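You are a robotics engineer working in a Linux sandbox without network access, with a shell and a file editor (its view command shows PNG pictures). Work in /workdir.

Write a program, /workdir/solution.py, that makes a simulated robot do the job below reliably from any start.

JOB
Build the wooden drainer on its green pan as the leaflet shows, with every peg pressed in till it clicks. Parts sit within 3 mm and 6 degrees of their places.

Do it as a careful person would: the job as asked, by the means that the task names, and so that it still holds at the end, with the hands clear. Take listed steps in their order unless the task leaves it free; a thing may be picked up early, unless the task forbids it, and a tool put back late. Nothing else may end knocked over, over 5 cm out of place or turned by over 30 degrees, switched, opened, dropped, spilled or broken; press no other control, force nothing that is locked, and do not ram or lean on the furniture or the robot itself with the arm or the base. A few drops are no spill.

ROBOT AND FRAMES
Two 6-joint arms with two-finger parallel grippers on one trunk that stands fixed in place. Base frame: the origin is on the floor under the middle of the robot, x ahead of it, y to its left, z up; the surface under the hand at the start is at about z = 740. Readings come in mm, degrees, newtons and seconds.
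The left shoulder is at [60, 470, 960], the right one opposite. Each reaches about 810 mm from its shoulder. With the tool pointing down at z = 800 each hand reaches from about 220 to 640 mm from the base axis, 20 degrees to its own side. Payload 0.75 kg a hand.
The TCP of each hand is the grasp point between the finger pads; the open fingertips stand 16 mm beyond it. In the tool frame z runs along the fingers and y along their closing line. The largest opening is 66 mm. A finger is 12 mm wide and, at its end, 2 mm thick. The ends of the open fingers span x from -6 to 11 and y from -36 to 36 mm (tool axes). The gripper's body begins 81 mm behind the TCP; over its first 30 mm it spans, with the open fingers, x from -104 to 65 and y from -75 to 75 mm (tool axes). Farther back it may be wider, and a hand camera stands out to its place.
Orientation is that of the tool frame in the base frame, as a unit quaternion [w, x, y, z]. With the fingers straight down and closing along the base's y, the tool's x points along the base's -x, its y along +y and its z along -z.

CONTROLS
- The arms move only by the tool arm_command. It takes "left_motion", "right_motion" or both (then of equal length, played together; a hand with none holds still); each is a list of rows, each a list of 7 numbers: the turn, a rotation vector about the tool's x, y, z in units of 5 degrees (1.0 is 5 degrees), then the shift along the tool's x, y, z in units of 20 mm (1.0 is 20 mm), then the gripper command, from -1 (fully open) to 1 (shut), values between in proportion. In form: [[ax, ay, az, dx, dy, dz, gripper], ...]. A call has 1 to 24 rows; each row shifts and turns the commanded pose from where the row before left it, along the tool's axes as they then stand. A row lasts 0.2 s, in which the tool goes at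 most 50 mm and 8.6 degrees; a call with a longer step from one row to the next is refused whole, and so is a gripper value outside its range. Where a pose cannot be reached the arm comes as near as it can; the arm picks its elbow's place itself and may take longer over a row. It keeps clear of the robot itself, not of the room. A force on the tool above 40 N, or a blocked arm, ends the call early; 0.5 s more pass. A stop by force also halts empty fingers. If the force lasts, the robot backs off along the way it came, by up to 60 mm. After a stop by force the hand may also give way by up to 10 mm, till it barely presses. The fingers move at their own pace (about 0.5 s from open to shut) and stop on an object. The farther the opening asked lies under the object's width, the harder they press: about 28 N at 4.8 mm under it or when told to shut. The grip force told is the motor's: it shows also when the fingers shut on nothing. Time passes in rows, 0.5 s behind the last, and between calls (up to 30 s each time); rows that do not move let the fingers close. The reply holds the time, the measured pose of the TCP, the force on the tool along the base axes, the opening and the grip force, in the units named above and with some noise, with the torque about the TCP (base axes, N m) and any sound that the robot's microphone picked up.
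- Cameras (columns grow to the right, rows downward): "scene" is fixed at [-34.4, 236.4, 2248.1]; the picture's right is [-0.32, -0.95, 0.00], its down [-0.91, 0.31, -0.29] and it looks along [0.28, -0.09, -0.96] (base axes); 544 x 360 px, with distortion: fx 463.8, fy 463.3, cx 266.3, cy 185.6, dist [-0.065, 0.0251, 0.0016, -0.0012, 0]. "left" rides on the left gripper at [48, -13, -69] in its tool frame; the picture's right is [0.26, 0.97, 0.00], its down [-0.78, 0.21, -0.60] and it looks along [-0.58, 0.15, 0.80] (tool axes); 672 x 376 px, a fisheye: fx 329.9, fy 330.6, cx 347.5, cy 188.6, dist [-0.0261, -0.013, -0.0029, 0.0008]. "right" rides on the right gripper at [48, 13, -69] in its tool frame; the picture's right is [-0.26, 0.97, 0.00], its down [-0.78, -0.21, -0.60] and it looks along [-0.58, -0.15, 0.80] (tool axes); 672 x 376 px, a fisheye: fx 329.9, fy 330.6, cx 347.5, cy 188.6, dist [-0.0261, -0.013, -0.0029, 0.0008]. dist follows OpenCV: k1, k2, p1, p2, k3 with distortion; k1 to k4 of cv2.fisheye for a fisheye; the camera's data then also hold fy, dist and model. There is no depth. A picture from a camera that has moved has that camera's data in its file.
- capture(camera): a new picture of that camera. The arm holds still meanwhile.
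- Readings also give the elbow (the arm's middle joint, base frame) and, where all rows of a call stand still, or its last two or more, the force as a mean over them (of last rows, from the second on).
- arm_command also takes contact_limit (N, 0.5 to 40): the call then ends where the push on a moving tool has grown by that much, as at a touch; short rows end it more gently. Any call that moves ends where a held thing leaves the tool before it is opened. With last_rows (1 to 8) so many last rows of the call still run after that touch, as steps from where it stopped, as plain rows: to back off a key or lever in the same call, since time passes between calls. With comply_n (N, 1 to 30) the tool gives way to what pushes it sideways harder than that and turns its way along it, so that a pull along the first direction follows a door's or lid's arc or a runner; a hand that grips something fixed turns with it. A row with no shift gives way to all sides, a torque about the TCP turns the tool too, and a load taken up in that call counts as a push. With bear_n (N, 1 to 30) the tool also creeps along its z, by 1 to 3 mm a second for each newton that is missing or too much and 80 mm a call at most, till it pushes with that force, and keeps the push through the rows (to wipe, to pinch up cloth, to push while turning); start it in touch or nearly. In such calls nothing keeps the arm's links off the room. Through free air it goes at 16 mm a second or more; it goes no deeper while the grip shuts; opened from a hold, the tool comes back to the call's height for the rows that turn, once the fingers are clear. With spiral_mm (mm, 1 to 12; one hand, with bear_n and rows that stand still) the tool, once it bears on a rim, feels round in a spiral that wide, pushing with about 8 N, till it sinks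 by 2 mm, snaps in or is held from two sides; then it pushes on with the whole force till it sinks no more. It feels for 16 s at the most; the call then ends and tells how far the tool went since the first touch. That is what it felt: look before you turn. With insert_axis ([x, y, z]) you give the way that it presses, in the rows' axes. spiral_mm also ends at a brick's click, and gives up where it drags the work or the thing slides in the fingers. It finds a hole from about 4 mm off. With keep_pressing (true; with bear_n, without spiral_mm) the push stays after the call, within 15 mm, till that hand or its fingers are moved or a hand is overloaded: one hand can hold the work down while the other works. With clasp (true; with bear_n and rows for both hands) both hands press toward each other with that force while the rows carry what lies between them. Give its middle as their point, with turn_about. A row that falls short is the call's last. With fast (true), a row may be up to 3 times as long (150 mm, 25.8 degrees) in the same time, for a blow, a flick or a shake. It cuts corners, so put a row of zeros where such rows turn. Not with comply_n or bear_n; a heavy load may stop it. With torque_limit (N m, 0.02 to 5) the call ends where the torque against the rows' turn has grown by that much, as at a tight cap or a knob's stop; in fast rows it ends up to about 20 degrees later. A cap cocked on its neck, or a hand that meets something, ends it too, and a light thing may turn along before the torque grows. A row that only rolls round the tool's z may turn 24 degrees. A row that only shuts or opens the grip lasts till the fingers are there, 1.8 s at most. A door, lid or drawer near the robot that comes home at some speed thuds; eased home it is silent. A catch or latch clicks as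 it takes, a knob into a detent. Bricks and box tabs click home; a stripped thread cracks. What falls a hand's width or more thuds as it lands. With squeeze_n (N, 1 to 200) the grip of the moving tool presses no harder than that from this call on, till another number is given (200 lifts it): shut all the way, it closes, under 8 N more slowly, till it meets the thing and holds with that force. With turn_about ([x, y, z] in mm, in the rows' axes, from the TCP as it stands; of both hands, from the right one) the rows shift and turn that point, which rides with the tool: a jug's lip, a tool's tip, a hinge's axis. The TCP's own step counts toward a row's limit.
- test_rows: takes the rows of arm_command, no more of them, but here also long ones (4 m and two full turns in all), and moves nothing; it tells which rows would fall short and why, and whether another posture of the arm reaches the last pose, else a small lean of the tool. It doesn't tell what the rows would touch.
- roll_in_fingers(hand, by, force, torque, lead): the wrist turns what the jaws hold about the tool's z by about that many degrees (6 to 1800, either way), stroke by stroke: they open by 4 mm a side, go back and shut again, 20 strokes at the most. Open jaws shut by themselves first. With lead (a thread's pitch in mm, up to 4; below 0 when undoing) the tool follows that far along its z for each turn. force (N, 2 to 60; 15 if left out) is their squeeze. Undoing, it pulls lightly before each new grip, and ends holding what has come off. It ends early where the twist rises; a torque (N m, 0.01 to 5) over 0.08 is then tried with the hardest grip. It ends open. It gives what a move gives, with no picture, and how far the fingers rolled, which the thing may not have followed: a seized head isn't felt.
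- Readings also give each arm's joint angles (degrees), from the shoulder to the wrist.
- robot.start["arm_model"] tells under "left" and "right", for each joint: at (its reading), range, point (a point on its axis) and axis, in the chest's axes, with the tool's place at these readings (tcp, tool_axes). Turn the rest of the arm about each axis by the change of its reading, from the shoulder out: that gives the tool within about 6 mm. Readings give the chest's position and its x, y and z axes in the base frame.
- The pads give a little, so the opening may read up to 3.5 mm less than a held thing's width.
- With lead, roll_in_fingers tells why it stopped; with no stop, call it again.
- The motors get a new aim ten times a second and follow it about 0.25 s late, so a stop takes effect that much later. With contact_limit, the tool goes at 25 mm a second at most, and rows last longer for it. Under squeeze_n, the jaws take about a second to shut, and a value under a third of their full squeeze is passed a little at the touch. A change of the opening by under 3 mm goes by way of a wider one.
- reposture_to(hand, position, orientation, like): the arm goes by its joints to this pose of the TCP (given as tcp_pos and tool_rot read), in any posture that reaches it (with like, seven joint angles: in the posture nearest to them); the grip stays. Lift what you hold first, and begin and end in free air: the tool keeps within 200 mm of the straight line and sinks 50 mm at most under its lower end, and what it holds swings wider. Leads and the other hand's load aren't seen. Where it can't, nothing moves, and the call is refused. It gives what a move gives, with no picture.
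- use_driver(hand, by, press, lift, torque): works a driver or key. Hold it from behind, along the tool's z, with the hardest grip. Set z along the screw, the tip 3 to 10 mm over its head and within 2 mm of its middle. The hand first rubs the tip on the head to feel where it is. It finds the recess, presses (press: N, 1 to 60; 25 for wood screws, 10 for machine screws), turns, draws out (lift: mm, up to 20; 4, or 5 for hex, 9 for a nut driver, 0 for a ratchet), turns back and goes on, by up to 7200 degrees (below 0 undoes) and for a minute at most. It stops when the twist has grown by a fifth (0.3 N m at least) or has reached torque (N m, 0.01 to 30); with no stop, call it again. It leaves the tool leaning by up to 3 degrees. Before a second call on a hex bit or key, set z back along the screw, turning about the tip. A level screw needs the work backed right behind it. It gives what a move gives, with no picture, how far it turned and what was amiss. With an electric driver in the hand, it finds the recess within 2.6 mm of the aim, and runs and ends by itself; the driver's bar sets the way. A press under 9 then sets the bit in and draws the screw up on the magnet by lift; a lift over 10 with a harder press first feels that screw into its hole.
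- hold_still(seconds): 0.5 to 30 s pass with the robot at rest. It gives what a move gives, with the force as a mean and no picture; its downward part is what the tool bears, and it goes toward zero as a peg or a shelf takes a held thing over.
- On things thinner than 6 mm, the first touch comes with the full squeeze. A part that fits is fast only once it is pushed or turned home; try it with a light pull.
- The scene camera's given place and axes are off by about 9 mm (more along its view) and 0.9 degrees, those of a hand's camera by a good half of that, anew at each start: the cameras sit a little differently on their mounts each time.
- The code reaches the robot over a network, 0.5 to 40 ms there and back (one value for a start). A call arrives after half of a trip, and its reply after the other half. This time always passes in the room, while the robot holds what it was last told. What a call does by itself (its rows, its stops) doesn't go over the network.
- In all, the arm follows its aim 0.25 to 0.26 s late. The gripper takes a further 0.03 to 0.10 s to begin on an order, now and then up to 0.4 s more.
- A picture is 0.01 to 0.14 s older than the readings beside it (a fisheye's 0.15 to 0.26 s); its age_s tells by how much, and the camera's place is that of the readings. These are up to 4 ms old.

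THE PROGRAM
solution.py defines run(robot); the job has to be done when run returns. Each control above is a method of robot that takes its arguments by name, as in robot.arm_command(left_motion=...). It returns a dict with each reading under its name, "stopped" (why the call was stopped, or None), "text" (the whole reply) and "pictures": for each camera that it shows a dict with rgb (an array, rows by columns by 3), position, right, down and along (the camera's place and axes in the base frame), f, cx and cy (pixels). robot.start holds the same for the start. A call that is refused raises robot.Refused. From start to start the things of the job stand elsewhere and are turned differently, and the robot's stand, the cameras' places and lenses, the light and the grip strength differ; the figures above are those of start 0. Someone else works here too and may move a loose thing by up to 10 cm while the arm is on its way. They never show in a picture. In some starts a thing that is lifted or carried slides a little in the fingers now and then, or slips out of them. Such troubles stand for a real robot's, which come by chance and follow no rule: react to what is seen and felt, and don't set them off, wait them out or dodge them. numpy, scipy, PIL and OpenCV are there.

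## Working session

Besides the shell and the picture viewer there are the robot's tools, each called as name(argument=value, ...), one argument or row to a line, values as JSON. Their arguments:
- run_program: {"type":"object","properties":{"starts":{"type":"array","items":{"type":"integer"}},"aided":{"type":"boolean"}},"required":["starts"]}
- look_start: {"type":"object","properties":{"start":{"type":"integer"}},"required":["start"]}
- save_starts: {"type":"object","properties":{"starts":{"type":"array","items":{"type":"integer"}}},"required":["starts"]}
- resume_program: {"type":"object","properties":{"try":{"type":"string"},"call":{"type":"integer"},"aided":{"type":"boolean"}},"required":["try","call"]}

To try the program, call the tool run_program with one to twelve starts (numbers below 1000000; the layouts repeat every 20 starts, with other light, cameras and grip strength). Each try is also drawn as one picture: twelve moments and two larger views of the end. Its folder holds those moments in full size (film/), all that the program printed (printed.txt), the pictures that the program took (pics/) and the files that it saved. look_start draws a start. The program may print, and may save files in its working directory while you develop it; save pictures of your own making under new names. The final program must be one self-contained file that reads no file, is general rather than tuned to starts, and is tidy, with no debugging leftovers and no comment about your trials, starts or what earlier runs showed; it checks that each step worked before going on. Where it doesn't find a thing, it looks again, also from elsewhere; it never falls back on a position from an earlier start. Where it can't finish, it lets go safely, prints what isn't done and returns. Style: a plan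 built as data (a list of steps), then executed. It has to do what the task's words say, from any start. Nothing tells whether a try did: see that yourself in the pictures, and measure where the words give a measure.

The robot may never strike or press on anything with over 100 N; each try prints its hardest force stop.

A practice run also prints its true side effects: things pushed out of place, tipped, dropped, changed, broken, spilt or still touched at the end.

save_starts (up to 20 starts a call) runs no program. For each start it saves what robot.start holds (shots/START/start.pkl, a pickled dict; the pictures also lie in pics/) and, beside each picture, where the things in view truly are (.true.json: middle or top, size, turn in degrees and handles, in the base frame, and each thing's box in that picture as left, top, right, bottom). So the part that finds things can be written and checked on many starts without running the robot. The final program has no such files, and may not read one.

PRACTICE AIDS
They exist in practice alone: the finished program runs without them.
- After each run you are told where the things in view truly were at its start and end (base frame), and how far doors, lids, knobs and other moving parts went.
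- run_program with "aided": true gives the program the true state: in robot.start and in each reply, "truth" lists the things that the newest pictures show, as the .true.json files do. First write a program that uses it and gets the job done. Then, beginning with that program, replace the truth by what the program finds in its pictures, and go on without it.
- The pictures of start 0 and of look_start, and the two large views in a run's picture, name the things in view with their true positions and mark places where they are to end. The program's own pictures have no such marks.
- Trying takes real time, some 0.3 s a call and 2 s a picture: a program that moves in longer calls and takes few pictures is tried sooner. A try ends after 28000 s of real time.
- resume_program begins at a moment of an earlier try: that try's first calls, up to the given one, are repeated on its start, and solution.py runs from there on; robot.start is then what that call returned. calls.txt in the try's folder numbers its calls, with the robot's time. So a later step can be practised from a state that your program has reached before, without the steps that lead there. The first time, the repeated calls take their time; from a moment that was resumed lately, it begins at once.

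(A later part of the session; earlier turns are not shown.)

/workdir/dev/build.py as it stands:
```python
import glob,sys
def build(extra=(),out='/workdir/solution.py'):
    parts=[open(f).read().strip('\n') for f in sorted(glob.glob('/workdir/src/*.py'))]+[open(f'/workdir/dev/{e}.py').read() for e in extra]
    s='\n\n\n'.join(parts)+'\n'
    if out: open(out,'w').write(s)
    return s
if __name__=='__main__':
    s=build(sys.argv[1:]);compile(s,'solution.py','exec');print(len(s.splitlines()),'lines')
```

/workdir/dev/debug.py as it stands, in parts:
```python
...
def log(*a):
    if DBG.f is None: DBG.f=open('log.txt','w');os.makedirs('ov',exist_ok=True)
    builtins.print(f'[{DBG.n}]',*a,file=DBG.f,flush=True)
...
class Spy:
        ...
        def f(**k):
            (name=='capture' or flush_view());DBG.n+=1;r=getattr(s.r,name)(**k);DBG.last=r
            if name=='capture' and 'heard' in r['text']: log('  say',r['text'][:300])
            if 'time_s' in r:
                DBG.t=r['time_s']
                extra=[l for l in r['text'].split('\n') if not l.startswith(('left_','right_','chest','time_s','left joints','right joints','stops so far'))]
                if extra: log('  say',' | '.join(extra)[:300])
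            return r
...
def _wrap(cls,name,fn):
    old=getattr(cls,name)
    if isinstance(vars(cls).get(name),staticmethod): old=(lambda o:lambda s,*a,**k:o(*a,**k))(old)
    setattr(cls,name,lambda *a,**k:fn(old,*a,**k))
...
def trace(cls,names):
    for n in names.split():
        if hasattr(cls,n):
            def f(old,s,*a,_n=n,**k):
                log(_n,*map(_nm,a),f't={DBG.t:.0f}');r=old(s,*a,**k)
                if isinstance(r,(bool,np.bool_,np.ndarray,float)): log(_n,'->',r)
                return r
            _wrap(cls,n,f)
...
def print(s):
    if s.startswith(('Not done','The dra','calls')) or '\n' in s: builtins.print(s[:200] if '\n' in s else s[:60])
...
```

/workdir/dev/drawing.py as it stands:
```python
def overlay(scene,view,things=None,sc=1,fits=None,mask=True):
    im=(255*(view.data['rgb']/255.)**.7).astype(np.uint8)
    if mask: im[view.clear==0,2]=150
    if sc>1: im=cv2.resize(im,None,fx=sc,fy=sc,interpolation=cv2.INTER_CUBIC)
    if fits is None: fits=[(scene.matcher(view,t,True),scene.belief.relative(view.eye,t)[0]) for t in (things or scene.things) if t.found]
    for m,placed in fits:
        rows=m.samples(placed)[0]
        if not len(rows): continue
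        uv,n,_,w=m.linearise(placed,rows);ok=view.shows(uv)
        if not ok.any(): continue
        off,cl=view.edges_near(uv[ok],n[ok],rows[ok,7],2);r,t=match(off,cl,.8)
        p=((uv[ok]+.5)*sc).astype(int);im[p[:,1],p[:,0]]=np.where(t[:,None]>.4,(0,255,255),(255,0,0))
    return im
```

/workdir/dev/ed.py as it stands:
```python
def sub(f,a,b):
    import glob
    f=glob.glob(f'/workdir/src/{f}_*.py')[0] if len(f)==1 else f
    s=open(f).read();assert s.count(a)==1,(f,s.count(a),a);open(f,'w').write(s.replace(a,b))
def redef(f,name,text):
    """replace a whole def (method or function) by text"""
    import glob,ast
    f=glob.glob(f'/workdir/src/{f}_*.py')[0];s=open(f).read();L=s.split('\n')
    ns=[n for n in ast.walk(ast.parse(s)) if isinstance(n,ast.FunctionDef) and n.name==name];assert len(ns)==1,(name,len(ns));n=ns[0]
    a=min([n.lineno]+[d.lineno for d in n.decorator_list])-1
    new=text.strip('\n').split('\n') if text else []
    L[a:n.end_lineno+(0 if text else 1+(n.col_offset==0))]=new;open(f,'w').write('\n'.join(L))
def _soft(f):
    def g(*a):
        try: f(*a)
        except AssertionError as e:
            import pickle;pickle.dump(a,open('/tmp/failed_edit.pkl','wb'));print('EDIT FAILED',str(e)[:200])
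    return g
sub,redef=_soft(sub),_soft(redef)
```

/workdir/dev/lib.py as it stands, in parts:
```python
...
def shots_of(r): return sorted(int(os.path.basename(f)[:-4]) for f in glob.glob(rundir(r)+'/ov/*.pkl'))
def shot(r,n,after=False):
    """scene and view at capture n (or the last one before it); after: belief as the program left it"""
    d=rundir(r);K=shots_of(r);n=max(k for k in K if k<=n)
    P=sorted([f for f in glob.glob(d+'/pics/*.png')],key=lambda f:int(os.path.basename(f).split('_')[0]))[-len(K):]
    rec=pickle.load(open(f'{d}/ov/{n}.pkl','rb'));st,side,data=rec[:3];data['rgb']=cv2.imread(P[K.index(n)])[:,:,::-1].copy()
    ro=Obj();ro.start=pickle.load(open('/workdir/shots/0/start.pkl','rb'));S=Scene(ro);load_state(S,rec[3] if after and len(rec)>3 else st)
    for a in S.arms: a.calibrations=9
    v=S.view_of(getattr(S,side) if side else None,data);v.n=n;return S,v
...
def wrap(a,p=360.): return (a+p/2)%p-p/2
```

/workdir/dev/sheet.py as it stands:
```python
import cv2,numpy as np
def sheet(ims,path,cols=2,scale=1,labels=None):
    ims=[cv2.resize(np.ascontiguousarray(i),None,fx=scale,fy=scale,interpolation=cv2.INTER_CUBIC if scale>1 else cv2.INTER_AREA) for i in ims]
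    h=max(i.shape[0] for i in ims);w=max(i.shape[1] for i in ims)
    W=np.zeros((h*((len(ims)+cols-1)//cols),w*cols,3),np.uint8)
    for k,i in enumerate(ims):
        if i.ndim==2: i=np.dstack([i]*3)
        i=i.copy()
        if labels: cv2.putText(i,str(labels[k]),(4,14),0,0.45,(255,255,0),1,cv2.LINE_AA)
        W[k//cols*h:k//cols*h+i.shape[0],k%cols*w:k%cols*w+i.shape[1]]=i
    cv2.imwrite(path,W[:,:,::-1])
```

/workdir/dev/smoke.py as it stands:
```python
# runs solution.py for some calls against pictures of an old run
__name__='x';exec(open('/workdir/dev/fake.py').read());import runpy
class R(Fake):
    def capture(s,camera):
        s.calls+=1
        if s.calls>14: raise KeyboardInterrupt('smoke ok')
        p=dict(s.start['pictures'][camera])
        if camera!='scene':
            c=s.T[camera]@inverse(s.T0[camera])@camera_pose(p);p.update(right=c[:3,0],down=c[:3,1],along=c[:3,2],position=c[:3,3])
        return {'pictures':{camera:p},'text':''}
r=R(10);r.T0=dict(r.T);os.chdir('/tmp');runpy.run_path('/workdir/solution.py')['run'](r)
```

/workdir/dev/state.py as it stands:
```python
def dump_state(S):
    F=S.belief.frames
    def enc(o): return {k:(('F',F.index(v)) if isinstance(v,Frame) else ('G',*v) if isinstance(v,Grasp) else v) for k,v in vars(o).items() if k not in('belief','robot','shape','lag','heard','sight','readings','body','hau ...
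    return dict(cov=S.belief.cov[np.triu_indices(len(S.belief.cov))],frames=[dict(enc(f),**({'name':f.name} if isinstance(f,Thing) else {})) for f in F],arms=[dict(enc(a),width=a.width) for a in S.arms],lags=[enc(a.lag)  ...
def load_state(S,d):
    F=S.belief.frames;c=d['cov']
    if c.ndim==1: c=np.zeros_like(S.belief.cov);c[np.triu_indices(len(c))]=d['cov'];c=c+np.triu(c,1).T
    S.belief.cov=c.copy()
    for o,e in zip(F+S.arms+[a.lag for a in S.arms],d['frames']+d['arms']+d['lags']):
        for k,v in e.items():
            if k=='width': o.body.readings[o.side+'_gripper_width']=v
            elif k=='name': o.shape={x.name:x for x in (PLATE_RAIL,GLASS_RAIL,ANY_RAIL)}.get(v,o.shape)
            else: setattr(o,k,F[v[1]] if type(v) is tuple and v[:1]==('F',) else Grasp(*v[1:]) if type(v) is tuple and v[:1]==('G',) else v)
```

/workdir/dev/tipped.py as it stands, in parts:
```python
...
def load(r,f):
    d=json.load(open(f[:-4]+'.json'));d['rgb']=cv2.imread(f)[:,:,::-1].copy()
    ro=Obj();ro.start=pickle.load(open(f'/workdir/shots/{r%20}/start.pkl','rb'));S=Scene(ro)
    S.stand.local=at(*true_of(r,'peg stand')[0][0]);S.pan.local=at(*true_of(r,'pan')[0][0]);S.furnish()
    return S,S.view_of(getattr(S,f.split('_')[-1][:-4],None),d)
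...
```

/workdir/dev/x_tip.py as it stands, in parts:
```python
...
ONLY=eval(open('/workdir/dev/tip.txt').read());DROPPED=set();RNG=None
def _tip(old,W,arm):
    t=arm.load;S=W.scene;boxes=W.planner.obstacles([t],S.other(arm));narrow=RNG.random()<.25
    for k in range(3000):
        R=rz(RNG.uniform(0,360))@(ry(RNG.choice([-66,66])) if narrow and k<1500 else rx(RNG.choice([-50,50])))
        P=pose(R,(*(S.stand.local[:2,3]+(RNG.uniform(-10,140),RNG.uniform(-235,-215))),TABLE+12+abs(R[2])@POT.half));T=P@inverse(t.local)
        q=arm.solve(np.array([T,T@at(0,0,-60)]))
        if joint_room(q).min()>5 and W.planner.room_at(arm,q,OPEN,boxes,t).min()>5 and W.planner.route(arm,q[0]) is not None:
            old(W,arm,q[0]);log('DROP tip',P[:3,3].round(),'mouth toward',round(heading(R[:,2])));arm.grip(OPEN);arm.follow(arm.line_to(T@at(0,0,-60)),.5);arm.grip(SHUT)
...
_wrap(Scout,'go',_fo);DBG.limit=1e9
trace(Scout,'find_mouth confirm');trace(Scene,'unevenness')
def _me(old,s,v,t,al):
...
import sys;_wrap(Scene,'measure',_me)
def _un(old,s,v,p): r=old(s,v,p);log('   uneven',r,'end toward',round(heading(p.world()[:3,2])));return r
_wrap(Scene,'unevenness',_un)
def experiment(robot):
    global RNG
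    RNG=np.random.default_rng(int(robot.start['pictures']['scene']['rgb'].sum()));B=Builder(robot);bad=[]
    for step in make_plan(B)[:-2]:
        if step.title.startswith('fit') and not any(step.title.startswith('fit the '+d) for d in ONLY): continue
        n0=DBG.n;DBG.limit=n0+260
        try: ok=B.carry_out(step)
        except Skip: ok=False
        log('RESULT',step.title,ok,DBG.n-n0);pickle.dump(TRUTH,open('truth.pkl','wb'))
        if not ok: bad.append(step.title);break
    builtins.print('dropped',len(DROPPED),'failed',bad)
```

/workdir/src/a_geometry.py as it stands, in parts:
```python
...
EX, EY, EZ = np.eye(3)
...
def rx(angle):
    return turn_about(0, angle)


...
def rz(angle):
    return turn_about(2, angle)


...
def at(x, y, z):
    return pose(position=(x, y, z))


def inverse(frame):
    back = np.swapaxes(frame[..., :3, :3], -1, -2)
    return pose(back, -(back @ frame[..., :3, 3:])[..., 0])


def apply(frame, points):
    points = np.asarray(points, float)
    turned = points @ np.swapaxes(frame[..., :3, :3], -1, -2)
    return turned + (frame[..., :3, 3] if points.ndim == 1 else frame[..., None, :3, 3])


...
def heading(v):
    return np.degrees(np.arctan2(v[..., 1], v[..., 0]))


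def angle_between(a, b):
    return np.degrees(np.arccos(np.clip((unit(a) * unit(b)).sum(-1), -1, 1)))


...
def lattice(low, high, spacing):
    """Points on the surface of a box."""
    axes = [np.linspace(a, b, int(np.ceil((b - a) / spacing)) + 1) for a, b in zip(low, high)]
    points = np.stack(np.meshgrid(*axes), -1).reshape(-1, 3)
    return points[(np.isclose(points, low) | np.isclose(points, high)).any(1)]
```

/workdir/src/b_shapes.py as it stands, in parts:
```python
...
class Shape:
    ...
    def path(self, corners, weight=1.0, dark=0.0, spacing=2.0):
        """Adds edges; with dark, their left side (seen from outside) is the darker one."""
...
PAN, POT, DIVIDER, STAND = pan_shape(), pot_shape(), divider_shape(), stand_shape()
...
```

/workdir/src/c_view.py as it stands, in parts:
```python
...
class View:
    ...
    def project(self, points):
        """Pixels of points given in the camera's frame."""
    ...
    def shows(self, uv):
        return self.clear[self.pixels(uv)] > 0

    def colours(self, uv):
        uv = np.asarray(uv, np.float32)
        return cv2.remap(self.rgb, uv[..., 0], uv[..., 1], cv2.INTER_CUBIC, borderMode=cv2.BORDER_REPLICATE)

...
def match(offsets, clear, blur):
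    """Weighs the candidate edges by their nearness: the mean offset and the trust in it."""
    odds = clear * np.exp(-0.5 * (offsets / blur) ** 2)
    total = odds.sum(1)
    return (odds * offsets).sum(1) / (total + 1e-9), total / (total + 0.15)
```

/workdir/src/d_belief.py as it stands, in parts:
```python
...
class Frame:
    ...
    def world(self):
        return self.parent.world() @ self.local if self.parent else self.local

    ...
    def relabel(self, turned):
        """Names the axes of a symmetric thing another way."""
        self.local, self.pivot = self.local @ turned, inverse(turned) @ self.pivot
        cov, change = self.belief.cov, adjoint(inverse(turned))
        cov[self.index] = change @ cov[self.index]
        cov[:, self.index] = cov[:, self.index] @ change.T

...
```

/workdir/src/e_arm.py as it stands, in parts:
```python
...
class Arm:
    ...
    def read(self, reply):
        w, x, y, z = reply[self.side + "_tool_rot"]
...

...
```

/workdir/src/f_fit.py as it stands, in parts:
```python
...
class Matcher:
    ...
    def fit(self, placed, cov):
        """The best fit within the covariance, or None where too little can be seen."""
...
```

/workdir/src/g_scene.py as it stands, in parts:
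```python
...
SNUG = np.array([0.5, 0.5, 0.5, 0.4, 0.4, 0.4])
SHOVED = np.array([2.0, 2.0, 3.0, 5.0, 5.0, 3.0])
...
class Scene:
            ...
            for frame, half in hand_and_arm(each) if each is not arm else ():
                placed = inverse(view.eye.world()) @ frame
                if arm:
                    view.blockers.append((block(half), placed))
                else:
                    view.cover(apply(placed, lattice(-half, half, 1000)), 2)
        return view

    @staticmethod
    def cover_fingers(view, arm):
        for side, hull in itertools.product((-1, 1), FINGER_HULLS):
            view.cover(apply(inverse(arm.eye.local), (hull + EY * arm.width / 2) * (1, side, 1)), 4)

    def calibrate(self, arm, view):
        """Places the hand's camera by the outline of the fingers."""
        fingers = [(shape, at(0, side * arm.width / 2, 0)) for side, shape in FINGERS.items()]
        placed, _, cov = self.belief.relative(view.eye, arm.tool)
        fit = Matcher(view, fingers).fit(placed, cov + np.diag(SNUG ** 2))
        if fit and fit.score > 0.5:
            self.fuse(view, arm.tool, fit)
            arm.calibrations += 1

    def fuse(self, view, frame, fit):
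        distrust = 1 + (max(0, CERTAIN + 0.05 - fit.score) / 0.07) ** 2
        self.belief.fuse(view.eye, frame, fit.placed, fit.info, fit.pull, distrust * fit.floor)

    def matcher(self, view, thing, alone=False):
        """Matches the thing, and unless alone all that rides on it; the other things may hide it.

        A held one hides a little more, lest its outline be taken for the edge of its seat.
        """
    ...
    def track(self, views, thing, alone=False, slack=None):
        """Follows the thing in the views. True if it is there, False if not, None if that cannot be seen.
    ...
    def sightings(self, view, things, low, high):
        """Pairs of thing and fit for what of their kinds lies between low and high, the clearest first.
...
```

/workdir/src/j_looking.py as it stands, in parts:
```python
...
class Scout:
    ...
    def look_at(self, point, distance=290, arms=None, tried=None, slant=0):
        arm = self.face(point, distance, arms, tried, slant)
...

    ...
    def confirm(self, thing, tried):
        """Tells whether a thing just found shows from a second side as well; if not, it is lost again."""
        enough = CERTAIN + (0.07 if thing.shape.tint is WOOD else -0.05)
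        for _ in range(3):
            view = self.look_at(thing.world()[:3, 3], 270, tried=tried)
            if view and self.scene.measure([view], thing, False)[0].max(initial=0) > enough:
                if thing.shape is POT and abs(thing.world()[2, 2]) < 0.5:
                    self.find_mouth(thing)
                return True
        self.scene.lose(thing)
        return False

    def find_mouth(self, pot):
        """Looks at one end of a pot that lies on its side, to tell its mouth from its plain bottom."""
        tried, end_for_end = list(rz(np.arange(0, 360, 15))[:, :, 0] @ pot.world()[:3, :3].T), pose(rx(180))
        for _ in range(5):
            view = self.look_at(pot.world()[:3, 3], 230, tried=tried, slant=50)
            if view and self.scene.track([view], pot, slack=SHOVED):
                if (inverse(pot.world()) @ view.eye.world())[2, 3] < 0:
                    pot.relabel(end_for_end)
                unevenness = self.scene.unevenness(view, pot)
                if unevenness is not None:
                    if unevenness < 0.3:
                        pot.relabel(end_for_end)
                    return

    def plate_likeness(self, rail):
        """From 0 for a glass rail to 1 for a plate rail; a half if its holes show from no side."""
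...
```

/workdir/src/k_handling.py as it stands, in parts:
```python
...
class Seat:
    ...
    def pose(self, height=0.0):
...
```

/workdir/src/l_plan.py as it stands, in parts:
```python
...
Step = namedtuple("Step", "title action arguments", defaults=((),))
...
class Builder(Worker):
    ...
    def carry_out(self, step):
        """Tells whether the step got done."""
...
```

run_program(
  starts=[7,12,10,11,2,5],
  aided=true,
)

```text
start 7: the program ran to its end; ended at 911 s after 344 calls; force stops 0; side effects: dr pot on the floor; picture: runs/038_start7/film.png
truly, at the start (base frame, mm): green drainer pan middle [554.0, 15.0, 747.0], turned -89.0 degrees; notched bearer middle [548.0, 289.0, 761.0], turned 96.0 degrees; notched bearer middle [566.0, 235.0, 761.0], turned 97.0 degrees; plate rail middle [531.0, 484.0, 757.0], turned -170.0 degrees; plate rail middle [547.0, 353.0, 760.0], turned 4.0 degrees; glass rail middle [544.0, 403.0, 760.0], turned 4.0 degrees; cream cutlery pot middle [489.0, -508.0, 782.0], turned -127.0 degrees; green pot divider middle [625.0, -248.0, 798.0], turned -90.0 degrees; short drainer peg middle [420.0, -218.0, 786.0], turned -90.0 degrees; short drainer peg middle [420.0, -264.0, 786.0], turned -90.0 degrees; short drainer peg middle [420.0, -310.0, 786.0], turned -90.0 degrees; short drainer peg middle [420.0, -356.0, 786.0], turned -90.0 degrees; short drainer peg middle [420.0, -402.0, 786.0], turned -90.0 degrees; short drainer peg middle [468.0, -218.0, 786.0], turned -90.0 degrees; short drainer peg middle [468.0, -264.0, 786.0], turned -90.0 degrees; short drainer peg middle [468.0, -310.0, 786.0], turned -90.0 degrees
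truly, at the end (base frame, mm): green drainer pan middle [442.0, 7.0, 747.0], turned -90.0 degrees; notched bearer middle [548.0, 289.0, 761.0], turned 96.0 degrees; notched bearer middle [566.0, 235.0, 761.0], turned 97.0 degrees; plate rail middle [531.0, 484.0, 757.0], turned -170.0 degrees; plate rail middle [547.0, 353.0, 760.0], turned 4.0 degrees; glass rail middle [544.0, 403.0, 760.0], turned 4.0 degrees; green pot divider middle [625.0, -248.0, 798.0], turned -90.0 degrees; short drainer peg middle [420.0, -218.0, 786.0], turned -90.0 degrees; short drainer peg middle [420.0, -264.0, 786.0], turned -90.0 degrees; short drainer peg middle [420.0, -310.0, 786.0], turned -90.0 degrees; short drainer peg middle [420.0, -356.0, 786.0], turned -90.0 degrees; short drainer peg middle [420.0, -402.0, 786.0], turned -90.0 degrees; short drainer peg middle [468.0, -218.0, 786.0], turned -90.0 degrees; short drainer peg middle [468.0, -264.0, 786.0], turned -90.0 degrees; short drainer peg middle [468.0, -310.0, 786.0], turned -90.0 degrees; short drainer peg middle [468.0, -356.0, 786.0], turned -90.0 degrees
dropped 1 failed ['fit the pot']
calls 344 sim 911s real 748s cpu 170s

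start 12: the program ran to its end; ended at 342 s after 168 calls; force stops 0; side effects: none; picture: runs/038_start12/film.png
truly, at the start (base frame, mm): green drainer pan middle [527.0, 18.0, 747.0], turned -94.0 degrees; notched bearer middle [488.0, 263.0, 761.0], turned 100.0 degrees; notched bearer middle [347.0, 226.0, 761.0], turned -175.0 degrees; plate rail middle [534.0, 566.0, 752.0], turned -179.0 degrees; plate rail middle [482.0, 348.0, 760.0], turned -1.0 degrees; glass rail middle [417.0, 434.0, 760.0], turned 176.0 degrees; cream cutlery pot middle [456.0, -529.0, 782.0], turned 26.0 degrees; green pot divider middle [575.0, -248.0, 798.0], turned -90.0 degrees; short drainer peg middle [370.0, -218.0, 786.0], turned -90.0 degrees; short drainer peg middle [370.0, -264.0, 786.0], turned -90.0 degrees; short drainer peg middle [370.0, -310.0, 786.0], turned -90.0 degrees; short drainer peg middle [370.0, -356.0, 786.0], turned -90.0 degrees; short drainer peg middle [370.0, -402.0, 786.0], turned -90.0 degrees; short drainer peg middle [418.0, -218.0, 786.0], turned -90.0 degrees; short drainer peg middle [418.0, -264.0, 786.0], turned -90.0 degrees; short drainer peg middle [418.0, -310.0, 786.0], turned -90.0 degrees
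truly, at the end (base frame, mm): green drainer pan middle [464.0, 18.0, 747.0], turned -94.0 degrees; notched bearer middle [488.0, 263.0, 761.0], turned 100.0 degrees; notched bearer middle [347.0, 226.0, 761.0], turned -175.0 degrees; plate rail middle [534.0, 566.0, 752.0], turned -179.0 degrees; plate rail middle [482.0, 348.0, 760.0], turned -1.0 degrees; glass rail middle [417.0, 434.0, 760.0], turned 176.0 degrees; cream cutlery pot middle [454.0, -114.0, 787.0], turned -94.0 degrees; green pot divider middle [575.0, -248.0, 798.0], turned -90.0 degrees; short drainer peg middle [370.0, -218.0, 786.0], turned -90.0 degrees; short drainer peg middle [370.0, -264.0, 786.0], turned -90.0 degrees; short drainer peg middle [370.0, -310.0, 786.0], turned -90.0 degrees; short drainer peg middle [370.0, -356.0, 786.0], turned -90.0 degrees; short drainer peg middle [370.0, -402.0, 786.0], turned -90.0 degrees; short drainer peg middle [418.0, -218.0, 786.0], turned -90.0 degrees; short drainer peg middle [418.0, -264.0, 786.0], turned -90.0 degrees; short drainer peg middle [418.0, -310.0, 786.0], turned -90.0 degrees
dropped 1 failed []
calls 168 sim 342s real 326s cpu 40s

start 10: the program ran to its end; ended at 253 s after 130 calls; force stops 0; side effects: none; picture: runs/038_start10/film.png
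truly, at the start (base frame, mm): green drainer pan middle [403.0, 41.0, 747.0], turned -93.0 degrees; notched bearer middle [475.0, 310.0, 761.0], turned -90.0 degrees; notched bearer middle [458.0, 255.0, 761.0], turned -83.0 degrees; plate rail middle [573.0, 543.0, 752.0], turned -173.0 degrees; plate rail middle [403.0, 363.0, 760.0], turned -1.0 degrees; glass rail middle [404.0, 413.0, 760.0], turned -1.0 degrees; cream cutlery pot middle [327.0, -460.0, 782.0], turned -91.0 degrees; green pot divider middle [475.0, -248.0, 798.0], turned -90.0 degrees; short drainer peg middle [270.0, -218.0, 786.0], turned -90.0 degrees; short drainer peg middle [270.0, -264.0, 786.0], turned -90.0 degrees; short drainer peg middle [270.0, -310.0, 786.0], turned -90.0 degrees; short drainer peg middle [270.0, -356.0, 786.0], turned -90.0 degrees; short drainer peg middle [270.0, -402.0, 786.0], turned -90.0 degrees; short drainer peg middle [318.0, -218.0, 786.0], turned -90.0 degrees; short drainer peg middle [318.0, -264.0, 786.0], turned -90.0 degrees; short drainer peg middle [318.0, -310.0, 786.0], turned -90.0 degrees
truly, at the end (base frame, mm): green drainer pan middle [403.0, 41.0, 747.0], turned -93.0 degrees; notched bearer middle [475.0, 310.0, 761.0], turned -90.0 degrees; notched bearer middle [458.0, 255.0, 761.0], turned -83.0 degrees; plate rail middle [573.0, 543.0, 752.0], turned -173.0 degrees; plate rail middle [403.0, 363.0, 760.0], turned -1.0 degrees; glass rail middle [404.0, 413.0, 760.0], turned -1.0 degrees; cream cutlery pot middle [397.0, -92.0, 787.0], turned 87.0 degrees; green pot divider middle [475.0, -248.0, 798.0], turned -90.0 degrees; short drainer peg middle [270.0, -218.0, 786.0], turned -90.0 degrees; short drainer peg middle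 [270.0, -264.0, 786.0], turned -90.0 degrees; short drainer peg middle [270.0, -310.0, 786.0], turned -90.0 degrees; short drainer peg middle [270.0, -356.0, 786.0], turned -90.0 degrees; short drainer peg middle [270.0, -402.0, 786.0], turned -90.0 degrees; short drainer peg middle [318.0, -218.0, 786.0], turned -90.0 degrees; short drainer peg middle [318.0, -264.0, 786.0], turned -90.0 degrees; short drainer peg middle [318.0, -310.0, 786.0], turned -90.0 degrees
dropped 1 failed []
calls 130 sim 253s real 244s cpu 39s

start 11: the program ran to its end; ended at 624 s after 299 calls; force stops 0; side effects: dr pot is still touched; picture: runs/038_start11/film.png
truly, at the start (base frame, mm): green drainer pan middle [474.0, 63.0, 747.0], turned -89.0 degrees; notched bearer middle [518.0, 613.0, 753.0], turned 99.0 degrees; notched bearer middle [425.0, 320.0, 761.0], turned 57.0 degrees; plate rail middle [490.0, 500.0, 760.0], turned 0.0 degrees; plate rail middle [500.0, 399.0, 760.0], turned 0.0 degrees; glass rail middle [476.0, 465.0, 760.0], turned 0.0 degrees; cream cutlery pot middle [656.0, -361.0, 789.0], turned 41.0 degrees; green pot divider middle [575.0, -198.0, 798.0], turned -90.0 degrees; short drainer peg middle [370.0, -168.0, 786.0], turned -90.0 degrees; short drainer peg middle [370.0, -214.0, 786.0], turned -90.0 degrees; short drainer peg middle [370.0, -260.0, 786.0], turned -90.0 degrees; short drainer peg middle [370.0, -306.0, 786.0], turned -90.0 degrees; short drainer peg middle [370.0, -352.0, 786.0], turned -90.0 degrees; short drainer peg middle [418.0, -168.0, 786.0], turned -90.0 degrees; short drainer peg middle [418.0, -214.0, 786.0], turned -90.0 degrees; short drainer peg middle [418.0, -260.0, 786.0], turned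 -90.0 degrees
truly, at the end (base frame, mm): green drainer pan middle [474.0, 63.0, 747.0], turned -89.0 degrees; notched bearer middle [518.0, 613.0, 753.0], turned 99.0 degrees; notched bearer middle [425.0, 320.0, 761.0], turned 57.0 degrees; plate rail middle [490.0, 500.0, 760.0], turned 0.0 degrees; plate rail middle [500.0, 399.0, 760.0], turned 0.0 degrees; glass rail middle [476.0, 465.0, 760.0], turned 0.0 degrees; cream cutlery pot middle [775.0, -370.0, 768.0], turned -167.0 degrees; green pot divider middle [573.0, -186.0, 798.0], turned -88.0 degrees; short drainer peg middle [367.0, -164.0, 786.0], turned -87.0 degrees; short drainer peg middle [369.0, -210.0, 786.0], turned -87.0 degrees; short drainer peg middle [371.0, -256.0, 786.0], turned -87.0 degrees; short drainer peg middle [373.0, -302.0, 786.0], turned -87.0 degrees; short drainer peg middle [375.0, -348.0, 786.0], turned -87.0 degrees; short drainer peg middle [415.0, -162.0, 786.0], turned -87.0 degrees; short drainer peg middle [417.0, -208.0, 786.0], turned -87.0 degrees; short drainer peg middle [419.0, -254.0, 786.0], turned -87.0 degrees
dropped 1 failed ['fit the pot']
calls 299 sim 624s real 536s cpu 84s

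start 2: the program ran to its end; ended at 287 s after 145 calls; force stops 0; side effects: none; picture: runs/038_start2/film.png
truly, at the start (base frame, mm): green drainer pan middle [513.0, 119.0, 747.0], turned 86.0 degrees; notched bearer middle [532.0, 399.0, 761.0], turned -96.0 degrees; notched bearer middle [527.0, 349.0, 761.0], turned -96.0 degrees; plate rail middle [495.0, 567.0, 760.0], turned -19.0 degrees; plate rail middle [537.0, 448.0, 760.0], turned -6.0 degrees; glass rail middle [541.0, 498.0, 760.0], turned -6.0 degrees; cream cutlery pot middle [602.0, -359.0, 788.0], turned -136.0 degrees; green pot divider middle [625.0, -148.0, 798.0], turned -90.0 degrees; short drainer peg middle [420.0, -118.0, 786.0], turned -90.0 degrees; short drainer peg middle [420.0, -164.0, 786.0], turned -90.0 degrees; short drainer peg middle [420.0, -210.0, 786.0], turned -90.0 degrees; short drainer peg middle [420.0, -256.0, 786.0], turned -90.0 degrees; short drainer peg middle [420.0, -302.0, 786.0], turned -90.0 degrees; short drainer peg middle [468.0, -118.0, 786.0], turned -90.0 degrees; short drainer peg middle [468.0, -164.0, 786.0], turned -90.0 degrees; short drainer peg middle [468.0, -210.0, 786.0], turned -90.0 degrees
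truly, at the end (base frame, mm): green drainer pan middle [446.0, 120.0, 747.0], turned 85.0 degrees; notched bearer middle [532.0, 399.0, 761.0], turned -96.0 degrees; notched bearer middle [527.0, 349.0, 761.0], turned -96.0 degrees; plate rail middle [495.0, 567.0, 760.0], turned -19.0 degrees; plate rail middle [537.0, 448.0, 760.0], turned -6.0 degrees; glass rail middle [541.0, 498.0, 760.0], turned -6.0 degrees; cream cutlery pot middle [458.0, 251.0, 787.0], turned -95.0 degrees; green pot divider middle [625.0, -148.0, 798.0], turned -90.0 degrees; short drainer peg middle [420.0, -118.0, 786.0], turned -90.0 degrees; short drainer peg middle [420.0, -164.0, 786.0], turned -90.0 degrees; short drainer peg middle [420.0, -210.0, 786.0], turned -90.0 degrees; short drainer peg middle [420.0, -256.0, 786.0], turned -90.0 degrees; short drainer peg middle [420.0, -302.0, 786.0], turned -90.0 degrees; short drainer peg middle [468.0, -118.0, 786.0], turned -90.0 degrees; short drainer peg middle [468.0, -164.0, 786.0], turned -90.0 degrees; short drainer peg middle [468.0, -210.0, 786.0], turned -90.0 degrees
dropped 1 failed []
calls 145 sim 287s real 275s cpu 36s

start 5: the program ran to its end; ended at 304 s after 168 calls; force stops 0; side effects: none; picture: runs/038_start5/film.png
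truly, at the start (base frame, mm): green drainer pan middle [509.0, 118.0, 747.0], turned -83.0 degrees; notched bearer middle [547.0, 407.0, 761.0], turned 87.0 degrees; notched bearer middle [509.0, 361.0, 761.0], turned -86.0 degrees; plate rail middle [495.0, 560.0, 760.0], turned 4.0 degrees; plate rail middle [340.0, 228.0, 752.0], turned -83.0 degrees; glass rail middle [429.0, 460.0, 760.0], turned 12.0 degrees; cream cutlery pot middle [564.0, -329.0, 790.0], turned 28.0 degrees; green pot divider middle [575.0, -148.0, 798.0], turned -90.0 degrees; short drainer peg middle [370.0, -118.0, 786.0], turned -90.0 degrees; short drainer peg middle [370.0, -164.0, 786.0], turned -90.0 degrees; short drainer peg middle [370.0, -210.0, 786.0], turned -90.0 degrees; short drainer peg middle [370.0, -256.0, 786.0], turned -90.0 degrees; short drainer peg middle [370.0, -302.0, 786.0], turned -90.0 degrees; short drainer peg middle [418.0, -118.0, 786.0], turned -90.0 degrees; short drainer peg middle [418.0, -164.0, 786.0], turned -90.0 degrees; short drainer peg middle [418.0, -210.0, 786.0], turned -90.0 degrees
truly, at the end (base frame, mm): green drainer pan middle [508.0, 118.0, 747.0], turned -83.0 degrees; notched bearer middle [547.0, 407.0, 761.0], turned 87.0 degrees; notched bearer middle [509.0, 361.0, 761.0], turned -86.0 degrees; plate rail middle [495.0, 560.0, 760.0], turned 4.0 degrees; plate rail middle [340.0, 228.0, 752.0], turned -83.0 degrees; glass rail middle [429.0, 460.0, 760.0], turned 12.0 degrees; cream cutlery pot middle [525.0, -13.0, 787.0], turned -83.0 degrees; green pot divider middle [575.0, -148.0, 798.0], turned -90.0 degrees; short drainer peg middle [370.0, -118.0, 786.0], turned -90.0 degrees; short drainer peg middle [370.0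, -164.0, 786.0], turned -90.0 degrees; short drainer peg middle [370.0, -210.0, 786.0], turned -90.0 degrees; short drainer peg middle [370.0, -256.0, 786.0], turned -90.0 degrees; short drainer peg middle [370.0, -302.0, 786.0], turned -90.0 degrees; short drainer peg middle [418.0, -118.0, 786.0], turned -90.0 degrees; short drainer peg middle [418.0, -164.0, 786.0], turned -90.0 degrees; short drainer peg middle [418.0, -210.0, 786.0], turned -90.0 degrees
dropped 1 failed []
calls 168 sim 304s real 320s cpu 38s
```

```bash
cd /workdir && cat > dev/droplog.py <<'E'
import sys,re,pickle,glob
import numpy as np
for r in sys.argv[2:]:
    T=pickle.load(open(f'runs/{r}/truth.pkl','rb'));L=open(f'runs/{r}/log.txt').read().split('\n');on=False;out=[];last=None;key=None;cnt=0
    for l in L:
        m=re.match(r'\[(\d+)\] +(.*)',l)
        if not m: continue
        n,s=int(m.group(1)),m.group(2)
        if s.startswith('DROP'): on=True;key='cutlery' if 'tip' in s or 'pot' in s else s.split()[1];cnt=0
        if T.get(n) and key:
            now={(*np.round(np.array(t['centre'])/4).astype(int),) :f"{np.round(t['centre']).astype(int)} y{t['yaw']:.0f} t{t['tilt']:.0f}" for t in T[n] if key in t['name']}
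            last=last or {}
            for k,v in now.items():
                if on and cnt<int(sys.argv[1]) and k[2]*4<812 and not any(max(abs(np.subtract(k,j)))<2 for j in last): out.append(f'<TRUE {v}>')
                last[k]=v
        if on and re.match(r'DROP|TROUBLE|saw.*sc0.[6-9]|conf |uneven |pick|hand_over|place|RESULT|width',s):
            cnt+=1
            if cnt<int(sys.argv[1]) or 'RESULT' in s: out.append(f'{n}:'+re.sub(r' t=\d+|TROUBLE the |\.(?=[ \]])| sh1.00','',re.sub(' +',' ',s)))
        if s.startswith('RESULT'): out.append('\n'*on);on=False
    print('==',r,' '.join(out))
E
python dev/droplog.py 45 038_start7 038_start11 038_start12 038_start10 038_start2 038_start5
```

```text
== 038_start7             94:DROP tip [ 481 -544 801] mouth toward -73 97:pot has slipped out of the right hand <TRUE [ 495 -567  768] y-70 t90> 102:saw pot sc0.76 [ 492 -573 772] 19 88 104:conf [0.8] 106:uneven 0.48008956909179634 end toward 109 106:pick pot <TRUE [ 508 -584  768] y-50 t90> 114:width 0.3 25.8 114:pot is not gripped <TRUE [ 512 -590  768] y-67 t90> 119:saw pot sc0.69 [ 513 -594 777] 34 86 121:conf [0.7] 124:uneven 0.47202243804931676 end toward 124 124:pick pot <TRUE [ 526 -600  768] y-58 t90> 132:width 0.0 25.9 132:pot is not gripped <TRUE [ 540 -611  768] y-61 t90> 138:saw pot sc0.66 [ 541 -612 776] 47 85 140:conf [0.51] 142:conf [0.54] 145:conf [0.45] 148:saw pot sc0.66 sh0.93 [ 540 -614 770] 47 91 150:conf [0.78] 152:uneven 0.4370666027069099 end toward 137 152:pick pot <TRUE [ 549 -628  768] y-40 t90> 160:width 0.1 25.9 160:pot is not gripped 166:saw pot sc0.66 sh0.96 [ 547 -633 774] 34 84 170:conf [0.69] 173:uneven 0.46289305686950755 end toward 124 173:pick pot <TRUE [ 552 -648  768] y-77 t90> 181:width 0.0 26.2 181:pot is not gripped <TRUE [ 758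 -796   42] y-127 t0> 193:saw pot sc0.67 sh0.88 [557 452 816] 5 0 206:saw pot sc0.67 sh0.88 [557 452 816] 5 0 239:saw pot sc0.62 sh0.72 [ 338 -347 815] 91 14 241:conf [0.27] 243:conf [0.26] 245:conf [0.36] 276:saw pot sc0.61 [440 279 795] 94 2 279:conf [0.25] 281:conf [0.34] 284:conf [0.37] 295:saw pot sc0.68 sh0.86 [339 456 816] 91 7 297:conf [0.17] 299:conf [0.15] 301:conf [0.22] 344:RESULT fit the pot False 262 

== 038_start11             88:DROP tip [ 536 -484 801] mouth toward 47 91:pot has slipped out of the right hand <TRUE [ 551 -463  768] y-135 t90> 96:saw pot sc0.78 [ 551 -462 769] 136 90 96:saw pot sc0.71 sh0.76 [ 562 -348 803] 0 103 98:conf [0.82] 100:uneven 0.4715310096740728 end toward -134 100:pick pot <TRUE [ 557 -451  768] y-129 t90> 108:width 0.0 26.3 108:pot is not gripped <TRUE [ 563 -444  768] y152 t90> 113:saw pot sc0.78 [ 565 -446 768] 150 90 115:conf [0.85] 117:uneven 0.5212805747985838 end toward -119 117:pick pot <TRUE [ 584 -447  768] y120 t90> 125:width 0.0 25.9 125:pot is not gripped 130:saw pot sc0.79 sh0.99 [ 587 -447 769] 142 89 130:saw pot sc0.68 sh0.78 [ 559 -345 809] 1 97 132:conf [0.85] 134:uneven 0.5259932994842531 end toward -128 134:pick pot <TRUE [ 597 -440  768] y56 t90> 141:width 0.2 25.7 141:pot is not gripped 147:saw pot sc0.79 [ 598 -439 767] 157 89 149:conf [0.85] 151:uneven 0.508001136779785 end toward -113 151:pick pot <TRUE [ 614 -433  768] y-18 t90> 159:width 0.3 25.6 159:pot is not gripped <TRUE [ 629 -435  768] y164 t90> 165:saw pot sc0.78 [ 627 -432 768] 133 88 165:saw pot sc0.63 sh0.83 [ 572 -334 805] 4 101 167:conf [0.84] 169:uneven 0.4717268943786621 end toward -137 169:pick pot <TRUE [ 642 -434  768] y-140 t90> 177:width 0.0 25.7 177:pot is not gripped <TRUE [ 655 -429  768] y-153 t90> 182:saw pot sc0.71 [ 638 -419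 804] 166 85 182:saw pot sc0.66 sh0.87 [ 566 -334 806] 3 95 184:conf [0.19] 186:conf [0.23] 188:conf [0.46] 190:saw pot sc0.76 [ 651 -424 769] 118 88 192:conf [0.8] 194:uneven 0.4780893325805664 end toward -153 194:pick pot <TRUE [ 669 -426  768] y88 t90> 299:RESULT fit the pot False 222 

== 038_start12             89:DROP tip [ 543 -532 820] mouth toward -105 92:pot has slipped out of the right hand <TRUE [ 531 -552  795] y-4 t90> 96:saw pot sc0.63 sh0.86 [ 546 -544 819] 85 10 96:saw pot sc0.61 sh0.77 [ 451 -579 808] 87 96 98:conf [0.45] 100:conf [0.35] 102:conf [0.18] 104:saw pot sc0.69 sh0.96 [ 534 -554 798] 61 90 107:conf [0.62] 109:uneven 0.12354259490966868 end toward 86 109:pick pot 116:width 55.3 32.5 118:hand_over right 127:width 55.5 31.9 131:hand_over left 142:width 55.3 31.9 146:place right pot <TRUE [ 454 -114  803] y-94 t0> <TRUE [ 454 -114  787] y-94 t0> 168:RESULT fit the pot True 90 

== 038_start10             83:DROP tip [ 362 -542 801] mouth toward -101 86:pot has slipped out of the right hand <TRUE [ 370 -491  782] y81 t0> 90:saw pot sc0.91 sh0.72 [ 369 -493 783] 171 0 92:conf [0.62] 92:pick pot <TRUE [ 326 -537  782] y80 t0> 94:pot is not where it was 98:saw pot sc0.74 [ 330 -540 787] 170 6 98:saw pot sc0.63 sh0.88 [ 439 -400 804] 1 97 100:conf [0.58] 100:pick pot 107:width 55.1 31.5 109:place right pot <TRUE [398 -94 805] y87 t0> <TRUE [396 -94 796] y87 t1> <TRUE [397 -92 787] y87 t0> 130:RESULT fit the pot True 59 

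== 038_start2             87:DROP tip [ 494 -435 801] mouth toward -122 90:pot has slipped out of the right hand <TRUE [ 520 -414  782] y49 t0> 95:saw pot sc0.81 sh0.88 [ 520 -414 783] 140 1 98:conf [0.59] 98:pick pot 106:width 55.3 24.4 108:hand_over right 118:width 55.3 24.1 122:place left pot <TRUE [457 250 807] y-95 t1> <TRUE [456 250 800] y-95 t1> <TRUE [458 251 788] y-95 t0> 145:RESULT fit the pot True 70 

== 038_start5             77:DROP tip [ 481 -436 801] mouth toward -136 80:pot has slipped out of the right hand <TRUE [ 465 -443  768] y39 t90> 85:saw pot sc0.77 [ 464 -452 770] 128 88 87:conf [0.84] 89:uneven 0.905818605422974 end toward -142 89:pick pot 97:width 2.3 28.2 <TRUE [ 466 -443  800] y-154 t89> 99:hand_over right 108:width 55.1 27.4 112:hand_over left 122:width 55.0 27.8 126:place right pot <TRUE [523 -13 797] y-83 t1> 168:RESULT fit the pot True 103 
```

```bash
cd /workdir && export OMP_NUM_THREADS=1 OPENBLAS_NUM_THREADS=1 && cat > dev/mouth.py <<'E'
exec(open('/workdir/dev/lib.py').read())
ims=[];lab=[]
for r,n in [(7,106),(7,152),(11,100),(11,151),(12,109),(5,89)]:
    S,v=shot(f'038_start{r}',n,True);pot=S.pot
    if (inverse(pot.world())@v.eye.world())[2,3]<0: pot.relabel(pose(rx(180)))
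    top,half=inverse(v.eye.world())@pot.world()@at(0,0,POT.half[2]),(POT.half-9)*(1,1,0)
    im=v.data['rgb'].copy();c=v.project(apply(top,np.array([(1,1,0),(1,-1,0),(-1,-1,0),(-1,1,0)])*half))
    m=c.mean(0).astype(int).clip((110,80),(672-110,376-80));im=cv2.resize(im[m[1]-80:m[1]+80,m[0]-110:m[0]+110],None,fx=2,fy=2,interpolation=cv2.INTER_CUBIC)
    for p in (c-m+(110,80))*2: cv2.circle(im,tuple(p.astype(int).tolist()),2,(255,0,0),-1)
    ims.append(im);lab.append(f'{r} {n} ang {angle_between(inverse(top)[:3,3],EZ):.0f}')
sheet(ims,'/workdir/view/a.png',3,1,lab)
E
python dev/mouth.py
```

```text
(no output)
```

View /workdir/view/a.png

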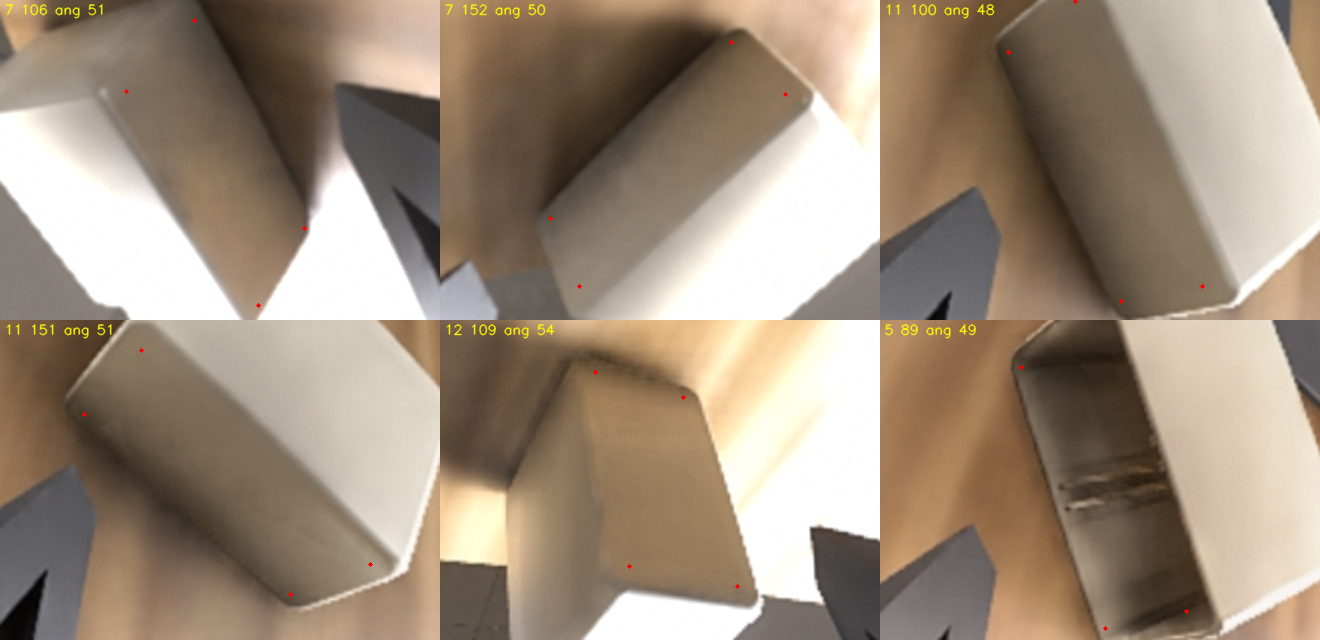

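```bash
cd /workdir && export OMP_NUM_THREADS=1 OPENBLAS_NUM_THREADS=1 && cat > dev/mouth2.py <<'E'
exec(open('/workdir/dev/tipped.py').read().split('def job')[0])
def cues(v,placed):
    if inverse(placed)[2,3]<0: placed=placed@pose(rx(180))
    top,half=placed@at(0,0,POT.half[2]),(POT.half-9)*(1,1,0);P=lattice(-half,half,2);uv=v.project(apply(top,P));sh=v.shows(uv);ang=angle_between(inverse(top)[:3,3],EZ)
    if ang>76 or sh.mean()<.7: return None
    W=v.eye.world()@top;g=np.log(v.colours(uv[sh][None])[0].sum(-1)+9);P=P[sh];h=P@W[2,:3]
    u=P[:,:2]/half[:2];A=np.polynomial.polynomial.polyvander2d(*u.T,(2,3));res=g-A@np.linalg.lstsq(A,g,rcond=None)[0]
    return heading(W[:3,2]),ang,np.median(g[h<0])-np.median(g[h>0]),res.std()
def job(j):
    r,n,m=j
    if r==127:
        S,v=load(r,n);S.pot.fallen=True;p=np.array([459,-537]);L=[f for _,f in S.sightings(v,[S.pot],p-30,p+30)]
        if not L or L[0].score<.6: return
        c=cues(v,L[0].placed)
    else:
        S,v=shot(f'038_start{r}',n,True)
        if not S.pot.found or not v.fisheye or abs(S.pot.world()[2,2])>.3: return
        placed=inverse(v.eye.world())@S.pot.world();f=S.matcher(v,S.pot).fit(placed,np.diag(SNUG**2))
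        if not f or f.score<.55: return
        c=cues(v,placed)
    return c and (abs(wrap(c[0]-m))<90,r,*np.round(c[1:],3))
n=lambda f:int(os.path.basename(f).split('_')[0])
J=[(r,k,m) for r,a,b,m in[(7,100,175,-60),(11,94,196,45),(12,102,116,-94),(5,83,97,-141)] for k in shots_of(f'038_start{r}') if a<k<b]
J+=[(127,f,-123) for f in sorted(glob.glob('runs/037_start127/pics/*right.png'),key=n) if 968<n(f)<1012]
for x in sorted(filter(None,Pool(2).map(job,J,1))): print('mouth' if x[0] else 'bottom',x[1],'ang %.0f grad %.2f rough %.3f'%x[2:])
E
python dev/mouth2.py
```

```text
bottom 7 ang 24 grad -0.17 rough 0.065
bottom 7 ang 36 grad -0.23 rough 0.063
bottom 7 ang 50 grad -0.21 rough 0.016
bottom 7 ang 52 grad -0.22 rough 0.018
bottom 7 ang 70 grad -0.19 rough 0.017
bottom 11 ang 22 grad -0.22 rough 0.031
bottom 11 ang 30 grad -0.22 rough 0.031
bottom 11 ang 34 grad -0.31 rough 0.053
bottom 11 ang 45 grad -0.28 rough 0.017
bottom 11 ang 48 grad -0.23 rough 0.026
bottom 11 ang 48 grad -0.23 rough 0.022
bottom 11 ang 51 grad -0.26 rough 0.029
bottom 11 ang 51 grad -0.22 rough 0.023
bottom 11 ang 52 grad -0.27 rough 0.027
bottom 11 ang 67 grad -0.17 rough 0.030
bottom 11 ang 68 grad -0.18 rough 0.021
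bottom 11 ang 70 grad -0.21 rough 0.028
bottom 11 ang 74 grad -0.11 rough 0.050
bottom 11 ang 75 grad -0.03 rough 0.062
bottom 11 ang 75 grad -0.10 rough 0.058
bottom 11 ang 76 grad -0.18 rough 0.018
bottom 12 ang 54 grad 0.05 rough 0.040
bottom 127 ang 55 grad -0.13 rough 0.013
mouth 5 ang 49 grad 0.40 rough 0.160
mouth 5 ang 68 grad 0.26 rough 0.127
mouth 5 ang 70 grad 0.16 rough 0.142
mouth 127 ang 67 grad 0.16 rough 0.180
mouth 127 ang 68 grad 0.15 rough 0.124
mouth 127 ang 68 grad 0.16 rough 0.128
```

```bash
cd /workdir && export OMP_NUM_THREADS=1 OPENBLAS_NUM_THREADS=1 && python - <<'E'
exec(open('/workdir/dev/ed.py').read())
redef('g','unevenness','''
    @staticmethod
    def hollowness(view, pot):
        """How much the top of a lying pot looks like a mouth, ribbed and darker above; None if it is out of sight."""
        top, half = pot.world() @ at(0, 0, POT.half[2]), (POT.half - 9) * (1, 1, 0)
        placed, points = inverse(view.eye.world()) @ top, lattice(-half, half, 2)
        uv = view.project(apply(placed, points))
        shown = view.shows(uv)
        if angle_between(inverse(placed)[:3, 3], EZ) > 68 or shown.mean() < 0.7:
            return None
        points, light = points[shown], np.log(view.colours(uv[shown][None])[0].clip(0).sum(1) + 9)
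        slopes = np.polynomial.polynomial.polyvander2d(*(points[:, :2] / half[:2]).T, (2, 3))
        ribs, above = light - slopes @ np.linalg.pinv(slopes) @ light, points @ top[2, :3] > 0
        return ribs.std() + (np.median(light[~above]) - np.median(light[above])) / 4
''')
redef('j','find_mouth','''
    def find_mouth(self, pot):
        """Tells the mouth of a lying pot from its plain bottom; False if neither can be seen."""
        tried, end_for_end = list(rz(np.arange(0, 360, 15))[:, :, 0] @ pot.world()[:3, :3].T), pose(rx(180))
        for _ in range(5):
            view = self.look_at(pot.world()[:3, 3], 230, tried=tried, slant=50)
            if view and self.scene.track([view], pot, slack=SHOVED):
                if (inverse(pot.world()) @ view.eye.world())[2, 3] < 0:
                    pot.relabel(end_for_end)
                hollowness = self.scene.hollowness(view, pot)
                if hollowness is not None:
                    pot.relabel(end_for_end if hollowness < 0.11 else pose())
                    return True
        return False
''')
sub('j','''                if thing.shape is POT and abs(thing.world()[2, 2]) < 0.5:
                    self.find_mouth(thing)
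                return True
''','''                if thing.shape is POT and abs(thing.world()[2, 2]) < 0.5 and not self.find_mouth(thing):
                    break
                return True
''')
sub('dev/x_tip.py',";trace(Scene,'unevenness')","")
sub('dev/x_tip.py',"_wrap(Scene,'unevenness'","_wrap(Scene,'hollowness'")
sub('dev/x_tip.py',"[-50,50]","[-1,1])*(62-k/200")
sub('dev/x_tip.py',"if not ok: bad.append(step.title);break","if not ok: bad.append(step.title);B.carry_out(Step('clear',B.clear_hands));ONLY[:]=['pot']")
sub('dev/x_tip.py',"n0+260","n0+200")
sub('dev/x_tip.py',"log('   uneven',r,","log('   uneven',r and round(r,2),")
E
echo "['bearer','middle','glass','front','pot']" > dev/tip.txt; python dev/build.py debug x_tip && python dev/smoke.py 2>&1 | tail -3; python - <<'E'
exec(open('/workdir/dev/lib.py').read())
for r,n in [(7,106),(11,100),(5,89)]:
    S,v=shot(f'038_start{r}',n,True);print(S.hollowness(v,S.pot))
E
```

```text
2548 lines
KeyboardInterrupt: smoke ok

calls 17 sim 36s real 5s cpu 5s
-0.04336716460913836
-0.03535793782906543
0.2594436792601992
```

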